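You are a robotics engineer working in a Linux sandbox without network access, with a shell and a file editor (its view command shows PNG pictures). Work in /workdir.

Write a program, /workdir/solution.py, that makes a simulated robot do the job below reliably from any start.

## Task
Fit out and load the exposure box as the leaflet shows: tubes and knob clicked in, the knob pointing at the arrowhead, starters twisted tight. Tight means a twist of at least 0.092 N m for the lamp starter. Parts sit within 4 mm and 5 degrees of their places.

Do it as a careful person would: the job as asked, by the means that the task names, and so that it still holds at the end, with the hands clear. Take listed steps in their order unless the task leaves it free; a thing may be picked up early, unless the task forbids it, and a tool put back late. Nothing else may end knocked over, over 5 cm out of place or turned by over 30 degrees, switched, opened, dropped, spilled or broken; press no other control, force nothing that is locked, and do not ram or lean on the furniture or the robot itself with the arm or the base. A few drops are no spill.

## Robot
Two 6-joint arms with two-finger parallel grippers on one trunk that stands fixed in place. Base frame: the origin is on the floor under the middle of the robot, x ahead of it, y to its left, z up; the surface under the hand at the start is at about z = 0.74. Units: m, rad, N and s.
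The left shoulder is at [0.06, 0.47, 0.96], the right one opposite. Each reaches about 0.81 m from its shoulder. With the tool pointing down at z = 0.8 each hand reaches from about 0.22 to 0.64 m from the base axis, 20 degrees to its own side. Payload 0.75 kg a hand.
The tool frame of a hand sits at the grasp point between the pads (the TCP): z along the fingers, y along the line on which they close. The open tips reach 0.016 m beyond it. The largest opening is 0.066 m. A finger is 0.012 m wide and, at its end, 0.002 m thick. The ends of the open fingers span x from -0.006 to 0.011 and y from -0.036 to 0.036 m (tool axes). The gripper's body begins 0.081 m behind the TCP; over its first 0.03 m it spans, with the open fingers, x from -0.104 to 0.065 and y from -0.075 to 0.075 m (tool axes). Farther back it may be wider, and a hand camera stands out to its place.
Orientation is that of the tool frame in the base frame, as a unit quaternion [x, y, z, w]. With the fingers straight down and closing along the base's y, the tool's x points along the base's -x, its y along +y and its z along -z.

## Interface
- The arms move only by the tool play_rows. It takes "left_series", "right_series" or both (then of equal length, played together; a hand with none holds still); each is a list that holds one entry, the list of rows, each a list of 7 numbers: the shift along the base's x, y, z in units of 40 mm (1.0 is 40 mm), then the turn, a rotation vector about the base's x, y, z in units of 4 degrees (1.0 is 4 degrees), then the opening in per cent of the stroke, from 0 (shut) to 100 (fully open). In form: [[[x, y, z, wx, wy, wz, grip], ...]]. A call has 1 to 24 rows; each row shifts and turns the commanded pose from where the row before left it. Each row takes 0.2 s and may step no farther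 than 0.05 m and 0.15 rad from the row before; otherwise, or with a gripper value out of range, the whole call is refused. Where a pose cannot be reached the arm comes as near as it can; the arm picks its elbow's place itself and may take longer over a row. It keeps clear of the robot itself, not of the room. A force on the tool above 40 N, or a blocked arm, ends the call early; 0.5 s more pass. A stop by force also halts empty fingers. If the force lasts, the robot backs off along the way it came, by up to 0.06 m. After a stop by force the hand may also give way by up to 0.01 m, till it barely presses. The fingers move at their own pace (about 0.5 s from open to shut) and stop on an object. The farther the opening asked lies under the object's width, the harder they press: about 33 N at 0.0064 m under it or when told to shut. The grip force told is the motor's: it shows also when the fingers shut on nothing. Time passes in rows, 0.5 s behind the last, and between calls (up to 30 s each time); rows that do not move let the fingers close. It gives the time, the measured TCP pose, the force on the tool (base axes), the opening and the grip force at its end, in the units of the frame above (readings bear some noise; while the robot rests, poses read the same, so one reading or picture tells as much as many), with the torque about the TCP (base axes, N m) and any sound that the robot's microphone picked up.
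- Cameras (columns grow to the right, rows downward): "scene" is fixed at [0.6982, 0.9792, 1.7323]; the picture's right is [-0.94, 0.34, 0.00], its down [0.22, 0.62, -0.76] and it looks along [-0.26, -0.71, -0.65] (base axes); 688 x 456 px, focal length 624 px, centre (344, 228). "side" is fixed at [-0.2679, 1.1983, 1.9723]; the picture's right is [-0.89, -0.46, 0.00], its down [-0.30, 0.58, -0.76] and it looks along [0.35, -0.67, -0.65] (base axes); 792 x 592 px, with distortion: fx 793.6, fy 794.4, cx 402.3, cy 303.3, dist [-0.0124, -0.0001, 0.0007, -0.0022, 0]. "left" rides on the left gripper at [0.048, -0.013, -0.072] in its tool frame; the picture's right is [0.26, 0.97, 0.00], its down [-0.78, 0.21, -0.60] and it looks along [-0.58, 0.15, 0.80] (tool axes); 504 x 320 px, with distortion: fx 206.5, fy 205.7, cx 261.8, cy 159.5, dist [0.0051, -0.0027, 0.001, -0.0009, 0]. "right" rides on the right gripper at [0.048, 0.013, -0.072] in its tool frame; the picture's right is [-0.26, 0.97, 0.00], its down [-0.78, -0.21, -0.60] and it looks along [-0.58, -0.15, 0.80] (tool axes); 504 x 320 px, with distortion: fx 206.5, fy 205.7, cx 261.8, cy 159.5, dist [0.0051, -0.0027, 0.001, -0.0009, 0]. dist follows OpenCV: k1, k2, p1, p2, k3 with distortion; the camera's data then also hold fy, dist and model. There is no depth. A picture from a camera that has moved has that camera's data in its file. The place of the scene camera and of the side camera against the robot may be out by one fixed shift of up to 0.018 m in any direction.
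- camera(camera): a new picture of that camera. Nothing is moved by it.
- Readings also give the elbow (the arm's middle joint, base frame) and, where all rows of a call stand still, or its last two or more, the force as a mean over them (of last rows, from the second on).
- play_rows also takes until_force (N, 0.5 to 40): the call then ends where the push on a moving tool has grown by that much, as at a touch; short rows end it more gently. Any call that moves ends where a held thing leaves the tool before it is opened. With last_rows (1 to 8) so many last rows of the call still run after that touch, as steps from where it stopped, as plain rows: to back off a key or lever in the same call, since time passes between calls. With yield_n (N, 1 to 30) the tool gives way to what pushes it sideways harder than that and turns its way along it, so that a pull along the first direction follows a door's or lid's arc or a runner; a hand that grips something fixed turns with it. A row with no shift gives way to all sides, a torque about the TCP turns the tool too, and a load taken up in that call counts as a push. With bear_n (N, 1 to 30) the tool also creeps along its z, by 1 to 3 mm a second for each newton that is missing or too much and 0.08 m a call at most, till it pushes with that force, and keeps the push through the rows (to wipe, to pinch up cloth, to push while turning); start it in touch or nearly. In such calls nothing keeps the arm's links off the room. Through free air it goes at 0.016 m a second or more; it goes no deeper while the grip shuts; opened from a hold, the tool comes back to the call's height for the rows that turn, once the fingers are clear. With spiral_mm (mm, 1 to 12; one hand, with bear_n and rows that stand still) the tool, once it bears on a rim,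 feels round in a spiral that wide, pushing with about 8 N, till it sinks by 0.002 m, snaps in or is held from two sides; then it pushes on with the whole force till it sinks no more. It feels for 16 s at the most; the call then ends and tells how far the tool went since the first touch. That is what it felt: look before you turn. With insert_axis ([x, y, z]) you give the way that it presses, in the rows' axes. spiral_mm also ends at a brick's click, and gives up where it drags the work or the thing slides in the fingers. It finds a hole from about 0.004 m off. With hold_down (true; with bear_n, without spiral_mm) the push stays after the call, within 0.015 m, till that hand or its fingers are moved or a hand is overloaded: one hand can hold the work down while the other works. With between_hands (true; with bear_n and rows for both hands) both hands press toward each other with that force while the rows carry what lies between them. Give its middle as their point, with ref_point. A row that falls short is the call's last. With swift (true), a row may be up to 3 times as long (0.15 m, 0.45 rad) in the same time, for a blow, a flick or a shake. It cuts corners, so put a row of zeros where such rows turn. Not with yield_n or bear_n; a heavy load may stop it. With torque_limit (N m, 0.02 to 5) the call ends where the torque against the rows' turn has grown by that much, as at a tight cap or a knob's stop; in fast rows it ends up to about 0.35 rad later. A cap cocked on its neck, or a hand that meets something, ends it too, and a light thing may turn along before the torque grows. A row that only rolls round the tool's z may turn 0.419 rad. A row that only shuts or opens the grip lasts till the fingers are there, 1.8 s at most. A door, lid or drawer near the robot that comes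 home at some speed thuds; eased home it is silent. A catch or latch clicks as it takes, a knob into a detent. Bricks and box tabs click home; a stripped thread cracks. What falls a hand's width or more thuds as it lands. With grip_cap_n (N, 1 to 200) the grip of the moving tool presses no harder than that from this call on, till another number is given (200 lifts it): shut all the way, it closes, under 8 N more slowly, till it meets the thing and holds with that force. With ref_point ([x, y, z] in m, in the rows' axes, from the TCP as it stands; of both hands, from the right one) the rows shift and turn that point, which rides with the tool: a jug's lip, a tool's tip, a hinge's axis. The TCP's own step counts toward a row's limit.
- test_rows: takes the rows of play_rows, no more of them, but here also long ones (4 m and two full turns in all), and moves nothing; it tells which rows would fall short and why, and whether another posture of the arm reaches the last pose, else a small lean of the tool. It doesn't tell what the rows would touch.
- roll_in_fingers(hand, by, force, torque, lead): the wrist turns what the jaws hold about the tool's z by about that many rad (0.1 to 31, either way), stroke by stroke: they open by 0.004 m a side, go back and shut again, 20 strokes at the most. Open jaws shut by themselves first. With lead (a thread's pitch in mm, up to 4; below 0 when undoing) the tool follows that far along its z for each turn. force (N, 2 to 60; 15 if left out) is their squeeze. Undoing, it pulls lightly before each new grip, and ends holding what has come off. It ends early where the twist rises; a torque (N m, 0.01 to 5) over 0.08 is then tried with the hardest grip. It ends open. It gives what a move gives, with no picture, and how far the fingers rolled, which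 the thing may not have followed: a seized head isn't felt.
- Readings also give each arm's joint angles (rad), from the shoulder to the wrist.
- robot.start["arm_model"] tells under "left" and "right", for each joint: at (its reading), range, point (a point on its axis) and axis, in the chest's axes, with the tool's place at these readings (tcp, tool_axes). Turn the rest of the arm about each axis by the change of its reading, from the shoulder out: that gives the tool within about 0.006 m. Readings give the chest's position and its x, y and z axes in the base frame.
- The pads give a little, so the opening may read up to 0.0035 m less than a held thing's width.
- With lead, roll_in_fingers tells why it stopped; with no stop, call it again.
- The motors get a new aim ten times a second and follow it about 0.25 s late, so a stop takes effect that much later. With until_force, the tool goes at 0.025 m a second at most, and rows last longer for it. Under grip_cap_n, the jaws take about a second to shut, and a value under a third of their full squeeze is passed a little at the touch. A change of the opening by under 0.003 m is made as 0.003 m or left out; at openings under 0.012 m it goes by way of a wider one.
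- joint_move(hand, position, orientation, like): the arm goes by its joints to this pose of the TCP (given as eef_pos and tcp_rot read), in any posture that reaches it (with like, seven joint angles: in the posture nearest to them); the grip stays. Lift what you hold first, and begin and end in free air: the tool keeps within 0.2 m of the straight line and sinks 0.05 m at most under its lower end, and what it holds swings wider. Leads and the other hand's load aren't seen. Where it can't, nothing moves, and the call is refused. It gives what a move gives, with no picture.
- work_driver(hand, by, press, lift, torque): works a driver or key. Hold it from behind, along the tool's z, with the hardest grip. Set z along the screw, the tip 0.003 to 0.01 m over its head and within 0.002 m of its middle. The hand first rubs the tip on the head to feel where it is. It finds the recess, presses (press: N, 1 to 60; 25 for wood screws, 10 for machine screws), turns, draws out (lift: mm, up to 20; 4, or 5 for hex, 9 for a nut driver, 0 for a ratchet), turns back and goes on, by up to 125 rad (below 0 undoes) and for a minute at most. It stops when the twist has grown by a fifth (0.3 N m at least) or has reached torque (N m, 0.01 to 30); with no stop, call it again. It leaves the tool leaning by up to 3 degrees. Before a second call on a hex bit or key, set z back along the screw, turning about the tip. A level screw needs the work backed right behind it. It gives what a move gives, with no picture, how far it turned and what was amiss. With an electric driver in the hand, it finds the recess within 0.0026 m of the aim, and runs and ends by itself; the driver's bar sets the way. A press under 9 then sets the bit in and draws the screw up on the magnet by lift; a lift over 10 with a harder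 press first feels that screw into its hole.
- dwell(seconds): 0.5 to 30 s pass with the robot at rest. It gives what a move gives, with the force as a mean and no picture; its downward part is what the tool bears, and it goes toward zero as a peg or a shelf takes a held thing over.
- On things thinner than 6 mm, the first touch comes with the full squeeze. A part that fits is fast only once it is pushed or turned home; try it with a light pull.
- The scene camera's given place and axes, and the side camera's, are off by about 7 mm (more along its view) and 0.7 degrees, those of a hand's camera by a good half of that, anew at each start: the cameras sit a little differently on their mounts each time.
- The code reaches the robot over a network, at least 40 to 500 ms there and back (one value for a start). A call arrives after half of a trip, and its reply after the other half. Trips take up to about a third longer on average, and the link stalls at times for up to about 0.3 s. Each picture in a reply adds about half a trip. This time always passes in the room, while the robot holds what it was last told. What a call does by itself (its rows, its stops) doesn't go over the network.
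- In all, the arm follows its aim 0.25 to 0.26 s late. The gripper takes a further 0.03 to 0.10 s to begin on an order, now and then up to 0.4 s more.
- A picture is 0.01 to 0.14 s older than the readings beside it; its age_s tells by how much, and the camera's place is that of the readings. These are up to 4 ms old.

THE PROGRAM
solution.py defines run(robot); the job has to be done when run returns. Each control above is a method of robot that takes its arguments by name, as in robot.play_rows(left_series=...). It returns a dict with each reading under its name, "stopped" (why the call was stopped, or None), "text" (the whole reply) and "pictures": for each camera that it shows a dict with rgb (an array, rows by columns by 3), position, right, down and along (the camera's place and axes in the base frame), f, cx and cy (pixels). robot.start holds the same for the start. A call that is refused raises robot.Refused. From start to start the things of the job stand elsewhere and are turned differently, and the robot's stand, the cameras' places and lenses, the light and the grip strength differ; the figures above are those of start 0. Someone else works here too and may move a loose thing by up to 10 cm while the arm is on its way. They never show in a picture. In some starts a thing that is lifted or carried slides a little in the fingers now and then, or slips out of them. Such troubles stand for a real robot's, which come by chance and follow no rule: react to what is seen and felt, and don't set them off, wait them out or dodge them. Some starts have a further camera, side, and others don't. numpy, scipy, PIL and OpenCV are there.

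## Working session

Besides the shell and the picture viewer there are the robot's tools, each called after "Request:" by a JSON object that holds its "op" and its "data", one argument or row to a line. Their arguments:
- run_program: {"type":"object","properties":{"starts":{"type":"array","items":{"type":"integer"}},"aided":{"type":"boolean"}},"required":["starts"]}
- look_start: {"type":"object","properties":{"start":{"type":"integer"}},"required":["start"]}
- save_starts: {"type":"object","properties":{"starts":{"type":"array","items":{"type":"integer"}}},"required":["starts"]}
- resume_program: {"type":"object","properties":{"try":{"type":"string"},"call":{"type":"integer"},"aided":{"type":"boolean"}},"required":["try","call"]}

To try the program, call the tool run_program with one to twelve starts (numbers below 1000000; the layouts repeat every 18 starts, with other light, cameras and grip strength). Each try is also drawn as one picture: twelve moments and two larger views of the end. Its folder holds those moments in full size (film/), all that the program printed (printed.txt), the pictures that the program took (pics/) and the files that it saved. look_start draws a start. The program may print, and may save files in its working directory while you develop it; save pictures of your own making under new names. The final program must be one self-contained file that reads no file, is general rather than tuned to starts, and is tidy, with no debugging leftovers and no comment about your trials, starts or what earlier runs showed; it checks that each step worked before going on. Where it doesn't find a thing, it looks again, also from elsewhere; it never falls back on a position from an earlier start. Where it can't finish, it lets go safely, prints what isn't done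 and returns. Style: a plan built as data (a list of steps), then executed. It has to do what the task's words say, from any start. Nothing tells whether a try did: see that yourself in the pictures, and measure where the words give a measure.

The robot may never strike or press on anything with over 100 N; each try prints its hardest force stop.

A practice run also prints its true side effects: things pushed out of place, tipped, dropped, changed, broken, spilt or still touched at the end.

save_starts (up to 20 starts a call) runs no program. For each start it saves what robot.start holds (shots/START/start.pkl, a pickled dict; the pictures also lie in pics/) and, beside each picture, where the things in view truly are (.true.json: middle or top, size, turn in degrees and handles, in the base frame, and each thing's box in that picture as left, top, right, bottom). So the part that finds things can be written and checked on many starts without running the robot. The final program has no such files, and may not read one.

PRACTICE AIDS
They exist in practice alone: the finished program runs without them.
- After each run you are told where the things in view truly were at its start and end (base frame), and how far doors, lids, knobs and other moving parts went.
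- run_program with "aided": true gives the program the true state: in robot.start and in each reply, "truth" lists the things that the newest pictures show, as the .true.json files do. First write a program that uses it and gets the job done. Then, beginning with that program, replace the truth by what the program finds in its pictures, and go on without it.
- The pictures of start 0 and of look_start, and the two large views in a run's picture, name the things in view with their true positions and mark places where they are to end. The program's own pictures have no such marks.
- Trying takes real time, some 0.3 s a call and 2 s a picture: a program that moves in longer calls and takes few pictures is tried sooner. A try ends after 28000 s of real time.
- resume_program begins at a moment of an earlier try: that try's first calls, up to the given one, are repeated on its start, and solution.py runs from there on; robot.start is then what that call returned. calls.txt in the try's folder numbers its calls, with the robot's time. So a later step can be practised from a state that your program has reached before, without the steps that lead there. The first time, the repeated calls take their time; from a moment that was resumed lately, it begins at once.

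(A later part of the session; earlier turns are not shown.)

```bash
cd /workdir && cat src/10_geometry.py src/20_shapes.py
```

```text
"""Fits out and loads the exposure box.

Lengths are in mm and angles in rad. Poses are 4x4 matrices in the room frame, which has the axes of the
robot's base and its origin at the height of the table top.
"""
import re
from dataclasses import dataclass
from functools import lru_cache
from itertools import product

import cv2
import numpy as np
from scipy.optimize import least_squares, linprog
from scipy.spatial.transform import Rotation

# ---------------------------------------------------------------------------------------------------------------
# Geometry and kinematics
# ---------------------------------------------------------------------------------------------------------------

DEG = np.pi / 180
X, Y, Z = range(3)
UP = np.array([0.0, 0.0, 1.0])
TABLE_HEIGHT = 740.0

UPPER_ARM, FOREARM, WRIST_TO_TCP, ELBOW_SET = 305.94, 300.0, 199.7, np.arctan2(60, 300)
JOINT_LOW = np.array([-2.9, -1.7, 0.40, -2.9, 0.2, -2.95])
JOINT_HIGH = np.array([2.9, 1.2, 2.95, 2.9, 2.1, 2.95])


def shift(x=0.0, y=0.0, z=0.0):
    """Translation; like turn, it gives a stack of poses for array arguments."""
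    offset = np.stack(np.broadcast_arrays(x, y, z), -1)
    pose = np.tile(np.eye(4), offset.shape[:-1] + (1, 1))
    pose[..., :3, 3] = offset
    return pose


def turn(axis, angle):
    angle = np.asarray(angle, float)
    i, j = (axis + 1) % 3, (axis + 2) % 3
    pose = np.tile(np.eye(4), angle.shape + (1, 1))
    pose[..., i, i] = pose[..., j, j] = np.cos(angle)
    pose[..., j, i], pose[..., i, j] = np.sin(angle), -np.sin(angle)
    return pose


def inverse(pose):
    return np.linalg.inv(pose)


def place(pose):
    return pose[..., :3, 3]


def transform(pose, points):
    return np.asarray(points, float) @ np.swapaxes(pose[..., :3, :3], -1, -2) + place(pose)[..., None, :]


def from_vector(vector):
    """Pose from a shift and a rotation vector."""
    pose = shift(*vector[:3])
    pose[:3, :3] = Rotation.from_rotvec(vector[3:]).as_matrix()
    return pose


def to_vector(pose):
    return np.concatenate([place(pose), Rotation.from_matrix(pose[..., :3, :3]).as_rotvec()], -1)


def difference(goal, pose):
    """Shift and rotation vector, in the room's axes, that take pose to goal."""
    vector = to_vector(goal @ inverse(pose))
    vector[..., :3] = place(goal) - place(pose)
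    return vector


def displaced(pose, vector):
    """The reverse of difference."""
    return shift(*place(pose)) @ from_vector(vector) @ shift(*-place(pose)) @ pose


def norm(vector):
    return np.linalg.norm(vector, axis=-1)


def unit(vector):
    return vector / np.maximum(norm(vector), 1e-9)[..., None]


def angle_between(a, b):
    return np.arccos(np.clip((unit(a) * unit(b)).sum(-1), -1, 1))


def circle(count):
    return np.arange(count) * 2 * np.pi / count


def combine(first, second):
    """Every product of a pose of the first stack with one of the second."""
    return (first.reshape(-1, 1, 4, 4) @ second.reshape(1, -1, 4, 4)).reshape(-1, 4, 4)


def forward(joints):
    """Pose of the tool in the shoulder's frame."""
    q = np.moveaxis(joints, -1, 0)
    return (turn(Z, q[0]) @ turn(Y, q[1] + ELBOW_SET) @ shift(z=UPPER_ARM) @ turn(Y, q[2] - ELBOW_SET)
            @ shift(z=FOREARM) @ turn(Z, q[3]) @ turn(Y, q[4]) @ turn(Z, q[5]) @ shift(z=WRIST_TO_TCP))


def backward(pose):
    """Joints for a tool pose in the shoulder's frame; beyond reach they come out with the elbow straight."""
    wrist = place(pose) - WRIST_TO_TCP * pose[..., :3, Z]
    span = np.minimum(norm(wrist), UPPER_ARM + FOREARM)
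    yaw = np.arctan2(wrist[..., Y], wrist[..., X])
    pitch = np.arctan2(norm(wrist[..., :2]), wrist[..., Z])
    skew = UPPER_ARM ** 2 - FOREARM ** 2
    upper = pitch - np.arccos(np.clip((span ** 2 + skew) / (2 * UPPER_ARM * span), -1, 1)) - ELBOW_SET
    fore = pitch + np.arccos(np.clip((span ** 2 - skew) / (2 * FOREARM * span), -1, 1))
    rest = turn(Y, -fore) @ turn(Z, -yaw) @ pose
    return np.stack([yaw, upper, fore - upper, np.arctan2(rest[..., Y, Z], rest[..., X, Z]),
                     np.arccos(np.clip(rest[..., Z, Z], -1, 1)), np.arctan2(rest[..., Z, Y], -rest[..., Z, X])], -1)


def joint_margin(joints):
    return np.minimum(joints - JOINT_LOW, JOINT_HIGH - joints).min(-1)


def jacobian(joints):
    return difference(forward(joints + 1e-6 * np.eye(6)), forward(joints)).T / 1e-6


DOWN, LYING = turn(Y, np.pi), turn(Y, np.pi / 2)
NO_TURN, HALF_TURNS = turn(Z, circle(1)), turn(Z, circle(2))
# ---------------------------------------------------------------------------------------------------------------
# Models of the things
# ---------------------------------------------------------------------------------------------------------------


class Shape:
    """Coloured blocks (xs, ys, zs, colour) and rods along z (x, y, radius, zs, colour)."""

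    def __init__(self, blocks=(), rods=(), step=3.0):
        spans = np.sort(np.array([block[:3] for block in blocks], float).reshape(-1, 3, 2))
        self.low, self.high = spans[..., 0], spans[..., 1]
        self.rods = np.array([(x, y, r, *zs) for x, y, r, zs, _ in rods], float).reshape(-1, 5)
        self.colours = np.array([solid[-1] for solid in (*blocks, *rods)] + ['none'])
        self.step = step
        points, tangents = [], []
        for span, axis, i, j in product(spans, range(3), (0, 1), (0, 1)):
            run = self.spread(*span[axis])
            edge = np.tile(np.roll([0, span[(axis + 1) % 3, i], span[(axis + 2) % 3, j]], axis), (len(run), 1))
            edge[:, axis] = run
            points.append(edge)
            tangents.append(np.tile(np.eye(3)[axis], (len(run), 1)))
        for x, y, radius, bottom, top in self.rods:
            angles = circle(int(9 * radius / step) + 4)
            for z in (bottom, top) if top - bottom > 1 else (top,):
                points.append(np.c_[x + radius * np.cos(angles), y + radius * np.sin(angles), z + 0 * angles])
                tangents.append(np.c_[-np.sin(angles), np.cos(angles), 0 * angles])
        self.points, self.tangents = np.vstack(points), np.vstack(tangents)
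        self.corners = np.array(list(product(*zip(self.points.min(0), self.points.max(0)))))
        self.middle = self.corners.mean(0)
        self.radius = norm(self.points - self.middle).max()

    def spread(self, low, high):
        count = int((high - low) / self.step + 0.5)
        return low + (np.arange(count) + 0.5) * (high - low) / max(count, 1)

    def edges(self, eye):
        """Points and tangents along all edges, with the rods' outlines as seen from the eye."""
        points, tangents = [self.points], [self.tangents]
        for (x, y, radius, bottom, top), side in product(self.rods, (-1, 1)):
            away = eye[:2] - (x, y)
            angle = np.arctan2(away[Y], away[X]) + side * np.arccos(radius / max(radius, norm(away)))
            run = np.outer(self.spread(bottom, top), UP)
            points.append(run + (x + radius * np.cos(angle), y + radius * np.sin(angle), 0))
            tangents.append(0 * run + UP)
        return np.vstack(points), np.vstack(tangents)

    def cast(self, eye, rays):
        """Depth, colour and face of the first surface on each ray."""
        rays = np.where(np.abs(rays) < 1e-9, 1e-9, rays)
        a, b = (self.low - eye) / rays[:, None], (self.high - eye) / rays[:, None]
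        entries = np.minimum(a, b)
        enter, leave, faces = [entries.max(2)], [np.maximum(a, b).min(2)], [entries.argmax(2)]
        away, square = eye[:2] - self.rods[:, :2], (rays[:, :2] ** 2).sum(1)[:, None]
        closest = -(rays[:, :2] @ away.T) / square
        chord = np.sqrt(np.maximum(closest ** 2 - ((away ** 2).sum(1) - self.rods[:, 2] ** 2) / square, 0))
        a, b = (self.rods[:, 3] - eye[Z]) / rays[:, 2:], (self.rods[:, 4] - eye[Z]) / rays[:, 2:]
        enter = np.hstack(enter + [np.maximum(closest - chord, np.minimum(a, b))])
        leave = np.hstack(leave + [np.minimum(closest + chord, np.maximum(a, b))])
        faces = np.hstack(faces + [np.where(np.minimum(a, b) > closest - chord, Z, 3)])
        depths = np.where((enter < leave) & (enter > 0), enter, 1e6)
        rows, first = np.arange(len(rays)), depths.argmin(1)
        missed = depths[rows, first] == 1e6
        return depths[rows, first], self.colours[np.where(missed, -1, first)], np.where(missed, -1, faces[rows, first])

    def distance(self, points):
        """Signed distance of the points from the surface."""
        points = points[:, None]
        blocks = np.maximum(self.low - points, points - self.high)
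        rods = np.stack([norm(points[..., :2] - self.rods[:, :2]) - self.rods[:, 2],
                         np.maximum(self.rods[:, 3] - points[..., Z], points[..., Z] - self.rods[:, 4])], -1)
        return np.hstack([norm(np.maximum(out, 0)) + np.minimum(out.max(2), 0) for out in (blocks, rods)]).min(1)


def mirrored(xs, ys, zs, colour, axis, about=0.0):
    spans = [xs, ys, zs]
    spans[axis] = [2 * about - value for value in spans[axis]]
    return [(xs, ys, zs, colour), (*spans, colour)]


def frame_bars(half_x, half_y, bar, zs, colour):
    return (mirrored((half_x - bar, half_x), (-half_y, half_y), zs, colour, X)
            + mirrored((bar - half_x, half_x - bar), (half_y - bar, half_y), zs, colour, Y))


WELL_Y, FLOOR_Z, PANEL_Z, LEDGE_Z, RIM_Z = 49.0, 8.8, 34.5, 46.0, 51.4
CLIP_XS, SOCKET_XS, SOCKET_Y, SHAFT = (-42.0, 0.0, 42.0), (-35.0, 10.0, 55.0), -93.0, (-58.0, -134.0)
PANE_Z, PIN_Y = 5.0, 42.0
SUN, SUN_RADIUS = (12.0, 0.0, PANE_Z), 11.0
PAD_HANDLE = ((-24.5, 24.5), (-7, 7), (21, 50), 'brown')
PAD_PINS = [(0, y, 3.5, (21, 50), 'steel') for y in (-PIN_Y, PIN_Y)]


def box_shape():
    """The origin is under the middle of the box; the panel is at its -y end and the arrowhead points along x."""
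    half = [((-68, 68), (143, 159), (0, LEDGE_Z), 'teal'), ((-84, 84), (154, 159), (LEDGE_Z, RIM_Z), 'teal')]
    half += mirrored((79, 84), (89, 154), (LEDGE_Z, RIM_Z), 'teal', X)
    for x in CLIP_XS:
        half += [((x - 11.3, x + 11.3), (117.8, 126.4), (FLOOR_Z, 30.7), 'white'),
                 ((x - 9, x + 9), (107, 117), (FLOOR_Z, 13), 'white')]
        half += mirrored((x + 8.5, x + 10.3), (107, 117), (FLOOR_Z, 22.4), 'white', X, x)
    blocks = [((-84, 84), (-159, -61), (0, PANEL_Z), 'teal'), ((-68, 68), (-45, 143), (0, FLOOR_Z), 'steel')]
    blocks += mirrored((68, 84), (-61, 159), (0, LEDGE_Z), 'teal', X)
    blocks += [block for solid in half for block in mirrored(*solid, Y, WELL_Y)]
    rods = [(*SHAFT, 3, (PANEL_Z, PANEL_Z + 10), 'steel')]
    for x in SOCKET_XS:
        rods += [(x, SOCKET_Y, 14.5, (PANEL_Z, PANEL_Z + 0.5), 'white'),
                 (x, SOCKET_Y, 10.8, (PANEL_Z, PANEL_Z + 0.51), 'teal')]
    return Shape(blocks, rods, step=4.0)


SHAPES = {
    'box': box_shape(),
    'leaflet': Shape([((-1, 0), (-210, 210), (0, 328), 'paper')], step=12.0),
    'stand': Shape([((-300, 170), (-750, 750), (0, 78), 'dark')],
                   [(60, y, 75, (80, 260), 'dark') for y in (-470, 470)], step=50.0),
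    'tube': Shape(rods=[(0, 0, 7.9, (-68, -58), 'steel'), (0, 0, 7.9, (-58, 58), 'lilac'),
                        (0, 0, 7.9, (58, 68), 'steel')], step=2.0),
    'starter': Shape(rods=[(0, 0, 10.5, (-17.5, 6), 'plastic'), (0, 0, 10.5, (6, 12), 'green'),
                           (0, 0, 10.5, (12, 17.5), 'plastic')], step=1.5),
    'knob': Shape([((0.5, 14), (-1.6, 1.6), (16, 16.8), 'plastic')],
                  [(0, 0, 15, (0, 15), 'black'), (0, 0, 14, (15, 16), 'black')], step=1.5),
    'glass': Shape(frame_bars(78, 104, 10, (0, 17.9), 'mirror') + frame_bars(78, 104, 10, (17.9, 18), 'metal')
                   + [((-68, 68), (-94, 94), (0, PANE_Z), 'pane')],
                   [(*SUN[:2], SUN_RADIUS, (PANE_Z, PANE_Z + 0.1), 'dark')]),
    'screen': Shape(frame_bars(63.5, 89.5, 18, (0, 28), 'wood') + [((-45.5, 45.5), (-71.5, 71.5), (0, 3), 'pink')]),
    'pad': Shape([((-43, 43), (-69, 69), (0, 11), 'dark'), ((-43, 43), (-69, 69), (11, 21), 'ply'), PAD_HANDLE],
                 PAD_PINS),
    'weight': Shape(rods=[(0, 0, 22, (0, 20), 'red'), (0, 0, 4.5, (19.6, 20.01), 'hole')], step=2.0),
}
# What is fitted of a held thing whose other edges are easily mistaken for mirror images or for what lies behind it.
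LANDMARKS = {
    'glass': Shape(mirrored((68, 78), (-104, 104), (17.9, 18), 'metal', X),
                   [(*SUN[:2], SUN_RADIUS, (PANE_Z, PANE_Z + 0.1), 'black')], step=1.5),
    'pad': Shape([PAD_HANDLE], PAD_PINS, step=1.5),
}


def glass_print():
    """Points on the pane, and how dark its print is around each: a sun with rays, two waves and a word."""
    x, y = np.meshgrid(np.arange(-40, 40, 0.4), np.arange(-36, 36, 0.4))
    radius, angle = np.hypot(x - SUN[X], y), np.arctan2(y, x - SUN[X]) / DEG
    rays = (np.abs(radius - 19.2) < 3.8) & (np.abs(angle) < 110) & (np.abs(angle % 25 - 12.5) > 8.9)
    waves = (np.abs(np.abs(x + 7.7 - 1.6 * np.cos((y - 6) / 3.07)) - 3.4) < 1.1) & (np.abs(y) < 30.5)
    word = (np.abs(x + 25) < 8) & (np.abs(y) < 23.5)
    ink = cv2.GaussianBlur((rays | waves | (radius < SUN_RADIUS)) + 0.6 * word, (0, 0), 3)
    return place(shift(x, y, PANE_Z))[::5, ::5].reshape(-1, 3), ink[::5, ::5].ravel()


PRINT_POINTS, PRINT_INK = glass_print()


@dataclass(eq=False)
class Thing:
    kind: str
    pose: np.ndarray
    fitted: bool = False
    doubt: float = np.inf

    @property
    def shape(self):
        return SHAPES[self.kind]

    @property
    def middle(self):
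        return transform(self.pose, [self.shape.middle])[0]

    def heights(self, spots, side=1, far=5e4):
        """The height of its top (side 1) or underside (side -1) at these spots; beside it, far the other way."""
        eye = np.r_[spots[:, :2].mean(0), side * far]
        rays = (spots * (1, 1, 0) - eye) / far @ self.pose[:3, :3]
        return side * (far - self.shape.cast(transform(inverse(self.pose), [eye])[0], rays)[0])


# Outline of the +y finger in the tool frame, with y counted from its pad.
FINGER_TIP = np.array([[8.3, 0.4, 17.2], [-1.5, 0.0, 15.4]])
FINGER_WAIST = np.array([[15.6, 17.6, -20.0], [-14.3, 3.5, -20.0]])
FINGER_ROOT = np.array([[20.0, 27.0, -45.0], [20.0, 6.0, -50.0], [-26.0, 6.5, -55.0], [-26.0, 27.0, -55.0]])
KNUCKLE = np.array([[26 + 7.5 * np.cos(a), y, -55 + 7.5 * np.sin(a)] for a in circle(12) for y in (6, 24)]
                   + [[x, y, -64] for x in (-30, 28) for y in (6, 24)])


def on_finger(points, gap, side):
    return (points + (0, gap / 2, 0)) * (1, side, 1)


def hand_spheres(gap):
    """Centres and radii of spheres that stand for the hand, in the tool frame."""
    finger = np.array([(x, y, z) for z in (16, 10, 3, -5, -14, -24, -36, -50)
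                       for x in np.linspace(0.36 * z - 7.5, 11.7 - 0.2 * z, 3) for y in (0, 9.2 - 0.43 * z)])
    fingers = [(*point, 0) for side in (-1, 1) for point in on_finger(finger, gap, side)]
    body = [(x, y, -96, 20) for x in np.linspace(-89, 50, 7) for y in np.linspace(-60, 60, 6)]
    camera_and_rails = [(x, side * y, z, r) for x, y, z, r in ((55, 13, -78, 27), (0, 62, -72, 15)) for side in (-1, 1)]
    spheres = np.array(fingers + body + camera_and_rails + [(0, 0, -145, 50), (0, 0, -200, 50)], float)
    return spheres[:, :3], spheres[:, 3]
```

```bash
cd /workdir && cat src/30_vision.py src/40_arm.py
```

```text
# ---------------------------------------------------------------------------------------------------------------
# Vision
# ---------------------------------------------------------------------------------------------------------------

# Mean and spread of log(red / green), log(blue / green) and log(green).
HUES = {
    'teal': ((-0.37, 0.08, 4.35), (0.13, 0.07, 0.65)),
    'table': ((0.17, -0.22, 4.75), (0.055, 0.06, 0.5)),
    'white': ((0.01, -0.055, 5.25), (0.06, 0.055, 0.35)),
    'grey': ((-0.02, -0.06, 4.65), (0.08, 0.07, 0.3)),
    'olive': ((0.01, -0.165, 4.65), (0.035, 0.035, 0.3)),
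    'dark': ((0.0, -0.05, 3.7), (0.1, 0.09, 0.4)),
    'wood': ((0.2, -0.43, 4.9), (0.07, 0.1, 0.6)),
    'brown': ((0.43, -0.42, 4.5), (0.09, 0.14, 0.6)),
    'red': ((1.0, -0.16, 4.2), (0.24, 0.09, 0.7)),
    'pink': ((0.66, 0.31, 4.5), (0.19, 0.11, 0.7)),
    'lilac': ((0.04, 0.19, 5.1), (0.06, 0.07, 0.6)),
    'green': ((-0.6, -0.38, 4.7), (0.27, 0.16, 0.7)),
}
FINGER_HUE = (0.005, -0.08, 3.5)
BLENDS = {
    'metal': {'white': 1, 'grey': 1},
    'steel': {'metal': 1, 'olive': 1},
    'paper': {'steel': 1},
    'plastic': {'steel': 1},
    'pane': {'olive': 1, 'grey': 0.7, 'lilac': 0.7, 'white': 0.6, 'teal': 0.6, 'dark': 0.6},
    'mirror': {'table': 0.5, 'metal': 0.5, 'dark': 0.5, 'brown': 0.5, 'wood': 0.5, 'olive': 0.3},
    'black': {'dark': 1, 'grey': 1, 'olive': 0.5},
    'hole': {'red': 1, 'dark': 1, 'steel': 1},
    'ply': {'wood': 1, 'table': 0.5},
}


def sample(image, pixels):
    grid = np.asarray(pixels, np.float32)
    if grid.ndim == 2:
        return sample(image, grid[:, None])[:, 0]
    return cv2.remap(image, grid[..., 0], grid[..., 1], cv2.INTER_LINEAR, borderMode=cv2.BORDER_CONSTANT)


class View:
    """An undistorted picture, the pose of its camera and a mask of what the hand leaves free."""

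    def __init__(self, picture, pose, cast=np.zeros(3)):
        self.pose, self.cast, self.joints = pose, cast, None
        self.focal = np.array([picture['f'], picture.get('fy', picture['f'])])
        self.centre = np.array([picture['cx'], picture['cy']])
        self.size = np.array(picture['rgb'].shape[1::-1])
        matrix = np.array([[self.focal[0], 0, self.centre[0]], [0, self.focal[1], self.centre[1]], [0, 0, 1]])
        maps = cv2.initUndistortRectifyMap(matrix, np.array(picture.get('dist', np.zeros(5)), float), None, matrix,
                                           tuple(self.size), cv2.CV_32FC1)
        self.rgb = cv2.remap(picture['rgb'].astype(np.float32), *maps, cv2.INTER_CUBIC, None, cv2.BORDER_REPLICATE)
        self.smooth = cv2.GaussianBlur(self.rgb, (0, 0), 0.6) / 210
        self.free = np.zeros(self.rgb.shape[:2], np.float32)
        self.free[2:-2, 2:-2] = 1

    def features(self):
        red, green, blue = cv2.split(np.log(np.maximum(cv2.GaussianBlur(self.rgb, (0, 0), 0.8), 0) + 4))
        return red - green, blue - green, green

    def own_cast(self):
        """How far the hues are off in this picture: roughly by the grey fingers, then by the table if it shows."""
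        features = np.stack(self.features(), -1)[::4, ::4]
        cast = np.median(features[(self.free[::4, ::4] < 0.5) & (features[..., 2] < 4.4)], 0) - FINGER_HUE
        for window in 0.09, 0.07, 0.07:
            offsets = features - HUES['table'][0]
            table = (np.abs(offsets - cast) < (window, window, 0.6)).all(-1)
            if table.mean() > 0.1:
                cast = np.median(offsets[table], 0)
        return cast

    @lru_cache(maxsize=2)
    def hues(self):
        features = [feature - float(offset) for feature, offset in zip(self.features(), self.cast)]
        odds = {name: np.exp(-0.5 * sum(((f - m) / s) ** 2 for f, m, s in zip(features, *hue)))
                for name, hue in HUES.items()}
        total = sum(odds.values()) + 0.005
        return {name: value / total for name, value in odds.items()}

    @lru_cache(maxsize=30)
    def colour(self, name):
        """For each pixel, the chance that it has this colour."""
        if name in BLENDS:
            return sum(share * self.colour(part) for part, share in BLENDS[name].items())
        return self.hues()[name]

    def pixels(self, local):
        return local[..., :2] / np.maximum(local[..., 2:], 1.0) * self.focal + self.centre

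    def project(self, points):
        return self.pixels(transform(inverse(self.pose), points))

    def rays(self, pixels):
        return np.c_[(pixels - self.centre) / self.focal, np.ones(len(pixels))]

    def on_level(self, pixels, height):
        """Where the pixels' rays meet a level plane."""
        rays = self.rays(pixels) @ self.pose[:3, :3].T
        return place(self.pose) + rays * ((height - self.pose[Z, 3]) / np.minimum(rays[:, 2:], -1e-3))

    def cover(self, local, margin=3):
        """Masks the convex hull of points in the camera's frame."""
        hull = cv2.convexHull(np.clip(self.pixels(local), -4000, 4000).astype(np.int32))
        cv2.fillConvexPoly(self.free, hull, 0)
        cv2.polylines(self.free, [hull], True, 0, 2 * margin)

    def hidden(self, local, others):
        """Which of these points in the camera's frame lie behind one of the other things."""
        hidden = np.zeros(len(local), bool)
        for other in others:
            to_other = inverse(other.pose) @ self.pose
            middle, towards = transform(inverse(to_other), [other.shape.middle])[0], unit(local)
            near = np.flatnonzero(norm(np.cross(towards, middle)) < other.shape.radius)
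            if len(near):
                depths = other.shape.cast(place(to_other), towards[near] @ to_other[:3, :3].T)[0]
                hidden[near] |= depths < norm(local[near]) - 2
        return hidden


def visible_edges(view, shape, pose, others):
    """The shape's edge points that show in the picture, their normals there and the colours on both sides."""
    to_camera = inverse(view.pose) @ pose
    eye = place(inverse(to_camera))
    points, tangents = shape.edges(eye)
    local = transform(to_camera, points)
    keep = (local[:, Z] > 15) & (sample(view.free, view.pixels(local)) > 0.9)
    keep[keep] = ~view.hidden(local[keep], others)
    points, local, pixels = points[keep], local[keep], view.pixels(local[keep])
    normals = unit(view.pixels(local + 0.1 * tangents[keep] @ to_camera[:3, :3].T) - pixels) @ [[0, 1], [-1, 0]]
    (depth_a, colour_a, face_a), (depth_b, colour_b, face_b) = (
        shape.cast(eye, view.rays(pixels + side * normals) @ to_camera[:3, :3]) for side in (-0.15, 0.15))
    keep = ((np.abs(np.minimum(depth_a, depth_b) - local[:, Z]) < 2.5)
            & ((colour_a != colour_b) | (face_a != face_b) | (np.abs(depth_a - depth_b) > 3)))
    return points[keep], pixels[keep], normals[keep], colour_a[keep], colour_b[keep]


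def nearest_edges(view, pixels, normals, before, after, reach):
    """Seeks along each normal for a step between the two colours; gives its pixel and a weight."""
    steps = np.arange(-reach - 2, reach + 2.1, 0.5)
    lines = pixels[:, None] + steps[:, None] * normals[:, None]
    profile = sum(sample(view.smooth, lines + side * normals[:, None, ::-1] * (1, -1)) for side in (-1, 0, 1)) / 3
    slope, steps = norm(profile[:, 5:-3] - profile[:, 3:-5]), steps[4:-4]
    free = sample(view.free, lines)
    trust = free[:, :-8] * free[:, 8:]
    for name in {*before, *after} - {'none'}:
        chance = sample(view.colour(name), lines)
        ahead, behind = chance[:, :-8], chance[:, 8:]
        for own, other, here, there in (before, after, ahead, behind), (after, before, behind, ahead):
            trust[own == name] *= 0.1 + here[own == name]
            outline = (own == name) & (other == 'none')
            trust[outline] *= 1.1 - there[outline]
    peak = (slope >= np.roll(slope, 1, 1)) & (slope >= np.roll(slope, -1, 1))
    peak[:, [0, -1]] = False
    merit = peak * np.minimum(slope, 0.1) ** 0.7 * trust * np.exp(-(steps / reach) ** 2)
    rows, best = np.arange(len(pixels)), np.clip(merit.argmax(1), 1, len(steps) - 2)
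    left, top, right = (slope[rows, best + k] for k in (-1, 0, 1))
    offset = steps[best] + np.clip(0.25 * (left - right) / np.minimum(left - 2 * top + right, -1e-6), -0.5, 0.5)
    weight = np.minimum(top / 0.04, 1) * np.minimum(trust[rows, best], 1) * peak[rows, best]
    return pixels + offset[:, None] * normals, weight * ((before != after) | (reach < 5))


def edge_slopes(view, points, normals, frame):
    """How many pixels each edge point moves along its normal as its thing shifts and turns in the frame."""
    local, to_frame = transform(inverse(view.pose), points), inverse(frame)
    pull = normals * view.focal / local[:, 2:]
    pull = np.c_[pull, -(pull * local[:, :2]).sum(1) / local[:, Z]] @ (to_frame @ view.pose)[:3, :3].T
    return np.c_[pull, np.cross(transform(to_frame, points), pull)]


def adjust(view, points, goals, normals, weights, pose, prior, reach):
    """Moves a pose so that its points fall on the edges. The prior is (pose, frame, spread in that frame)."""
    expected, frame, spread = prior
    to_frame, stiffness = inverse(frame), np.diag(1 / np.asarray(spread, float) ** 2)
    for stage in range(5):
        placed = transform(pose, points)
        misses, slopes = ((goals - view.project(placed)) * normals).sum(1), edge_slopes(view, placed, normals, frame)
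        scale = max(0.6, reach / (3 + stage))
        weighted = slopes.T * weights / (1 + (misses / scale) ** 2) ** 2 / (2 * scale) ** 2
        drift = to_vector(to_frame @ pose @ inverse(expected) @ frame)
        step = np.linalg.solve(weighted @ slopes + stiffness, weighted @ misses - stiffness @ drift)
        pose = frame @ from_vector(step) @ to_frame @ pose
    return pose, np.abs(misses)


def fit(view, shape, pose, spread, frame=None, others=(), reaches=(8, 5, 3, 2.5)):
    """Fits the shape's edges to the picture; gives the pose and how well each of its visible edge points was met."""
    prior = pose, shift(*transform(pose, [shape.middle])[0]) if frame is None else frame, spread
    for reach in reaches:
        points, pixels, normals, before, after = visible_edges(view, shape, pose, others)
        if len(points) < 15:
            return prior[0], np.zeros(1)
        goals, weights = nearest_edges(view, pixels, normals, before, after, reach)
        pose, misses = adjust(view, points, goals, normals, weights, pose, prior, reach)
    return pose, weights * (misses < 1)


def agreement(view, shape, pose, offsets=np.zeros((1, 3)), others=(), grid=24):
    """How well the picture has the shape's colours (-1 to 1, 0 where unseen), for each offset of the pose.

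    Also gives the share of the shape that is in sight.
    """
    to_camera = inverse(view.pose) @ pose
    local = transform(to_camera, shape.points[::3])
    outline = np.clip(view.pixels(local), -0.5 * view.size, 1.5 * view.size)
    low, high = outline.min(0), outline.max(0)
    border = 0.12 * (high - low) + 2
    pixels = np.stack(np.meshgrid(*np.linspace(low - border, high + border, grid).T), -1).reshape(-1, 2)
    rays = view.rays(pixels)
    depths, colours, _ = shape.cast(place(inverse(to_camera)), rays @ to_camera[:3, :3])
    hit = colours != 'none'
    if hit.sum() < 8:
        return np.zeros(len(offsets)), 0.0
    fringe = cv2.dilate(hit.reshape(grid, grid).astype(np.uint8), np.ones((3, 3))).ravel() > hit
    points = rays * np.where(hit, depths, np.median(depths[hit]))[:, None]
    used = hit | fringe
    points, colours = points[used], colours[used]
    moved = view.pixels(points + (offsets @ view.pose[:3, :3])[:, None])
    seen = sample(view.free, moved) * ~view.hidden(points, others)
    names, counts = np.unique(colours[colours != 'none'], return_counts=True)
    outside, total = colours == 'none', 0
    stray = np.zeros(seen[:, outside].shape)
    for name, count in zip(names, counts):
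        chance = sample(view.colour(name), moved)
        total = total + ((2 * chance - 1) * seen)[:, colours == name].mean(1) * count ** 0.5
        stray = np.maximum(stray, chance[:, outside] * (count > 0.25 * counts.max()))
    around = ((1 - 2 * stray) * seen[:, outside]).sum(1) / max(outside.sum(), 1)
    return 0.7 * total / (counts ** 0.5).sum() + 0.3 * around, seen[len(offsets) // 2, ~outside].mean()


def best_match(view, shape, poses, reach, count=7, others=()):
    """Slides each pose over its level within the reach; gives the best agreement and its pose."""
    offsets = np.array([(x, y, 0) for x, y in product(np.linspace(-reach, reach, count), repeat=2)])
    scores = np.array([agreement(view, shape, pose, offsets, others)[0] for pose in poses])
    which, where = np.unravel_index(scores.argmax(), scores.shape)
    return scores.max(), shift(*offsets[where]) @ poses[which]


def blobs(view, colour, height, areas):
    """Middles of the patches of a colour whose area on that level lies in a range."""
    patches = (view.colour(colour) * view.free > 0.5).astype(np.uint8)
    patches = cv2.morphologyEx(patches, cv2.MORPH_CLOSE, np.ones((3, 3)))
    count, labels, stats, _ = cv2.connectedComponentsWithStats(patches)
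    found = []
    for label in np.flatnonzero(stats[1:, cv2.CC_STAT_AREA] >= 8) + 1:
        pixels = np.argwhere(labels == label)[:, ::-1].astype(float)
        points = view.on_level(pixels, height)
        depths = (points - place(view.pose)) @ view.pose[:3, Z]
        area = depths ** 3 / view.focal.prod() / abs(view.pose[Z, 3] - height)
        if areas[0] < area.sum() < areas[1] and depths.min() < 700:
            found.append(area @ points / area.sum())
    return found


def fit_fingers(view, gap, prior):
    """Fits the fingers' edges; gives the tool's pose in the frame that the view's pose is in."""
    lines = [(FINGER_TIP[0], FINGER_WAIST[0], np.linspace(0.06, 0.8, 14), -1),
             (FINGER_TIP[1], FINGER_WAIST[1], np.linspace(0.08, 0.95, 14), 1),
             (FINGER_TIP[0], FINGER_TIP[1], np.linspace(0.3, 0.7, 3), 1)]
    points, ahead = (np.vstack([on_finger(start + np.outer(run + lead * sense * side, end - start), gap, side)
                                for side in (-1, 1) for start, end, run, sense in lines]) for lead in (0, 0.01))
    light = np.log(view.smooth.mean(2) + 0.1)

    def outline(pose):
        pixels = view.project(transform(pose, points))
        return pixels, unit(view.project(transform(pose, ahead)) - pixels) @ [[0, 1], [-1, 0]]

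    across, along = np.linspace(-15, 15, 25), np.linspace(-30, 30, 25)
    poses = combine(view.pose @ shift(*np.meshgrid(across, across, along)), inverse(view.pose) @ prior[0])
    pixels, normals = outline(poses)
    inside, outside = (sample(light, pixels + side * normals) for side in (-3, 3))
    pose = poses[(np.clip(outside - inside, -0.2, 0.4) * (inside < np.log(0.6))).mean(1).argmax()]
    for reach in (6, 4, 3, 2):
        pixels, normals = outline(pose)
        steps = np.arange(-reach - 1, reach + 1.1, 0.25)
        profile = sample(light, pixels[:, None] + steps[:, None] * normals[:, None])
        slope = (profile[:, 4:] - profile[:, :-4]) * (profile[:, :-4] < np.log(0.6))
        best = slope.argmax(1)
        weights = np.clip(slope.max(1) / 0.1, 0, 1) * (best > 0) * (best < slope.shape[1] - 1)
        goals = pixels + steps[2:-2][best, None] * normals
        pose, misses = adjust(view, points, goals, normals, 4 * weights, pose, prior, reach)
    return pose, (weights * (misses < 0.8)).mean()
# ---------------------------------------------------------------------------------------------------------------
# One arm with its hand and camera
# ---------------------------------------------------------------------------------------------------------------

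FULL_GAP = 66.0
ENCODER_STEP = 0.00153
STIFFNESS = np.array([155, 280, 320, 40, 125, 15]) * 1000.0
FRICTION = np.array([2, 8.5, 2.5, 1.5, 3.5, 3.3]) / 1000
WEIGHTS = {'hand': 17.0, 'glass': 4.4, 'screen': 1.0, 'pad': 1.2, 'weight': 2.2}
HAND_MIDDLE = np.array([0, 0, -130.0])
MOST_LOAD = 12200.0
NO_PUSH, SAGGING = np.zeros(3), np.array([0, 1, 1, 0, 0, 0])


class Failure(Exception):
    """The job can't go on."""


class Setback(Failure):
    """A step went wrong in a way that another attempt may mend."""


class Arm:
    """Moves the true tool frame, making up for the joints' zero errors and friction."""

    def __init__(self, robot, side):
        self.robot, self.side = robot, side
        self.outward = 1 if side == 'left' else -1
        self.mirror = np.array([-1, 1, 1, -1, 1, -1]) if side == 'left' else np.ones(6)
        shoulder = np.add(robot.start['chest position'], robot.start['arm_model'][side]['point'][1])
        self.told_base = self.base = shift(*(1000 * shoulder - TABLE_HEIGHT * UP))
        self.zero, self.sightings = np.zeros(6), []
        self.held, self.grasp, self.source, self.clicked = None, None, None, False
        self.read(robot.start)
        self.aim, self.opening = self.joints, self.gap
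        picture = robot.start['pictures'][side]
        camera = shift(*(1000 * np.array(picture['position']) - TABLE_HEIGHT * UP))
        camera[:3, :3] = Rotation.from_matrix(np.c_[picture['right'], picture['down'], picture['along']]).as_matrix()
        self.told_mount = self.mount = inverse(self.pose()) @ camera
        self.mounts, self.casts = [], []

    def read(self, reply):
        self.joints = np.delete(reply[f'{self.side}_joint angles'], 2) * self.mirror
        self.gap = 1000 * reply[f'{self.side}_finger_gap']
        self.force = np.array(reply[f'{self.side}_contact_force'])
        self.torque = np.array(reply[f'{self.side}_wrist_torque'])
        for sound in re.findall('snap|pop', ' '.join(re.findall('^heard.*', reply.get('text', ''), re.MULTILINE))):
            self.clicked = sound == 'snap'
        return reply

    def pose(self, joints=None):
        return self.base @ forward((self.joints if joints is None else joints) + self.zero)

    def solve(self, pose):
        return backward(inverse(self.base) @ pose) - self.zero

    def command(self, aims, **options):
        """Plays rows through the given joint commands."""
        rows, last = [], self.aim
        for aim in aims:
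            step = difference(forward(aim), forward(last))
            count = int(max(norm(step[:3]) / 44, norm(step[3:]) / 0.135)) + 1
            poses = forward(np.linspace(last, aim, count + 1))
            steps = difference(poses[1:], poses[:-1]) / np.repeat([40, 4 * DEG], 3)
            rows += [[*step.tolist(), 100 * min(self.opening / FULL_GAP, 1)] for step in steps]
            last = aim
        self.aim = last
        for first in range(0, len(rows), 24):
            reply = self.read(self.robot.play_rows(**{f'{self.side}_series': [rows[first:first + 24]]}, **options))
            if reply['stopped'] or 'out of reach' in reply['text']:
                self.aim = self.joints + bool(reply['stopped']) * self.leads(self.joints, SAGGING, NO_PUSH)
                break
        return reply

    def leads(self, joints, ways, push):
        """How far the commands must lead joints that move these ways (1, 0, -1) while the tool pushes."""
        slopes = jacobian(joints + self.zero)
        burdens = [(WEIGHTS['hand'], HAND_MIDDLE)]
        if self.held:
            burdens.append((WEIGHTS.get(self.held.kind, 0), place(self.held.pose)))
        sag = sum(weight * (slopes[Z] + np.cross(slopes[3:].T, self.pose(joints)[:3, :3] @ point)[:, Z])
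                  for weight, point in burdens) / STIFFNESS
        load = push @ slopes[:3] / STIFFNESS
        ways = np.where(np.abs(load) > FRICTION, np.sign(load), ways)
        return sag + load + ways * (FRICTION + 0.37 * np.abs(sag + load))

    def overload(self, tools, kind, points):
        """By how many mm the tool is too far out for the shoulder to lift a thing that is at these points."""
        hand, load = (norm((spots - place(self.base))[..., :2])
                      for spots in (place(tools @ shift(*HAND_MIDDLE)), points))
        weight = WEIGHTS.get(kind, 0)
        return (WEIGHTS['hand'] * hand + weight * load - MOST_LOAD) / (WEIGHTS['hand'] + weight)

    def drive(self, path, push=NO_PUSH, touching=False, **options):
        """Leads the joints along a path, a row for each entry. In free air it learns where the command stands."""
        last, ways, aims = self.joints, np.zeros(6), []
        for share, joints in zip(np.arange(1, len(path) + 1) / len(path), path):
            moving = np.abs(joints - last) > 0.65 * ENCODER_STEP
            ways, last = np.where(moving, np.sign(joints - last), ways), np.where(moving, joints, last)
            aims.append(last + self.leads(last, ways, share * push))
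        reply = self.command(aims + aims[-1:], **options)
        if not (touching or push.any() or reply['stopped']):
            miss = difference(forward(self.joints), forward(last))
            self.aim = self.aim + (self.joints - last) * 0.7 / max(1, norm(miss[:3]) / 15, norm(miss[3:]) / 0.05)
        return reply

    def glide(self, pose, pace=12.0, **options):
        """Moves the tool in a straight line, by pace mm a row."""
        start = self.pose()
        change = difference(pose, start)
        count = int(max(norm(change[:3]) / pace, norm(change[3:]) / 0.1)) + 1
        poses = np.array([displaced(start, change * share) for share in np.arange(1, count + 1) / count])
        return self.drive(self.solve(poses), **options)

    def nudge(self, step, point):
        """Shifts a point of the tool's frame by a short step, with the wrist's joints alone."""
        slopes = jacobian(self.joints + self.zero)
        slopes[:3] += np.cross(slopes[3:].T, self.pose()[:3, :3] @ point).T
        weights = np.array([1, 1, 1, 25, 25, 100])
        change = np.linalg.lstsq(weights[:, None] * slopes[:, 3:], weights * step, rcond=0.02)[0]
        self.drive([self.joints + np.r_[0, 0, 0, change]])

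    def settle(self, pose, point=np.zeros(3), tolerance=0.8):
        """Brings a point of the tool's frame to its place in the pose, or right above it if it rests on something."""
        for attempt in range(6):
            error = difference(pose @ shift(*point), self.pose() @ shift(*point))
            if attempt and error[Z] < 0:
                pose, error[Z] = shift(z=-error[Z]) @ pose, 0
            if norm(error[:3]) > 3.5 or norm(error[3:]) > 0.03:
                self.glide(pose)
            elif norm(error[[0, 1, 5]] * (1, 1, 70)) > tolerance:
                self.nudge(error * (1, 1, 0, 1, 1, 1), point)
            else:
                break

    def relax(self):
        """Stops pushing."""
        self.glide(self.pose(), touching=True)

    def grip(self, opening, **options):
        self.opening = opening
        return self.command([self.aim], **options)

    def view(self):
        picture = self.robot.camera(camera=self.side)['pictures'][self.side]
        view = View(picture, self.pose() @ self.mount)
        view.joints = self.joints
        if len(self.mounts) < 14 and self.gap > FULL_GAP - 3:
            self.measure_mount(view)
        to_camera = inverse(self.mount)
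        for side, part in product((-1, 1), (np.vstack([FINGER_TIP, FINGER_WAIST, FINGER_ROOT]), KNUCKLE)):
            view.cover(transform(to_camera, on_finger(part, self.gap, side)))
        if len(self.casts) < 18:
            self.casts.append(view.own_cast())
        view.cast = np.median(self.casts, 0)
        return view

    def measure_mount(self, view):
        """Finds how the camera sits on the hand from where the fingers show."""
        view.pose = self.told_mount
        tool, share = fit_fingers(view, self.gap, (np.eye(4), self.told_mount, (6, 6, 12, 0.01, 0.01, 0.01)))
        self.mounts.append((share, difference(inverse(tool) @ self.told_mount, self.told_mount)))
        best = sorted(self.mounts, key=lambda mount: -mount[0])[:len(self.mounts) // 3 + 1]
        self.mount = displaced(self.told_mount, np.median([error for _, error in best], 0))
        view.pose = self.pose() @ self.mount
```

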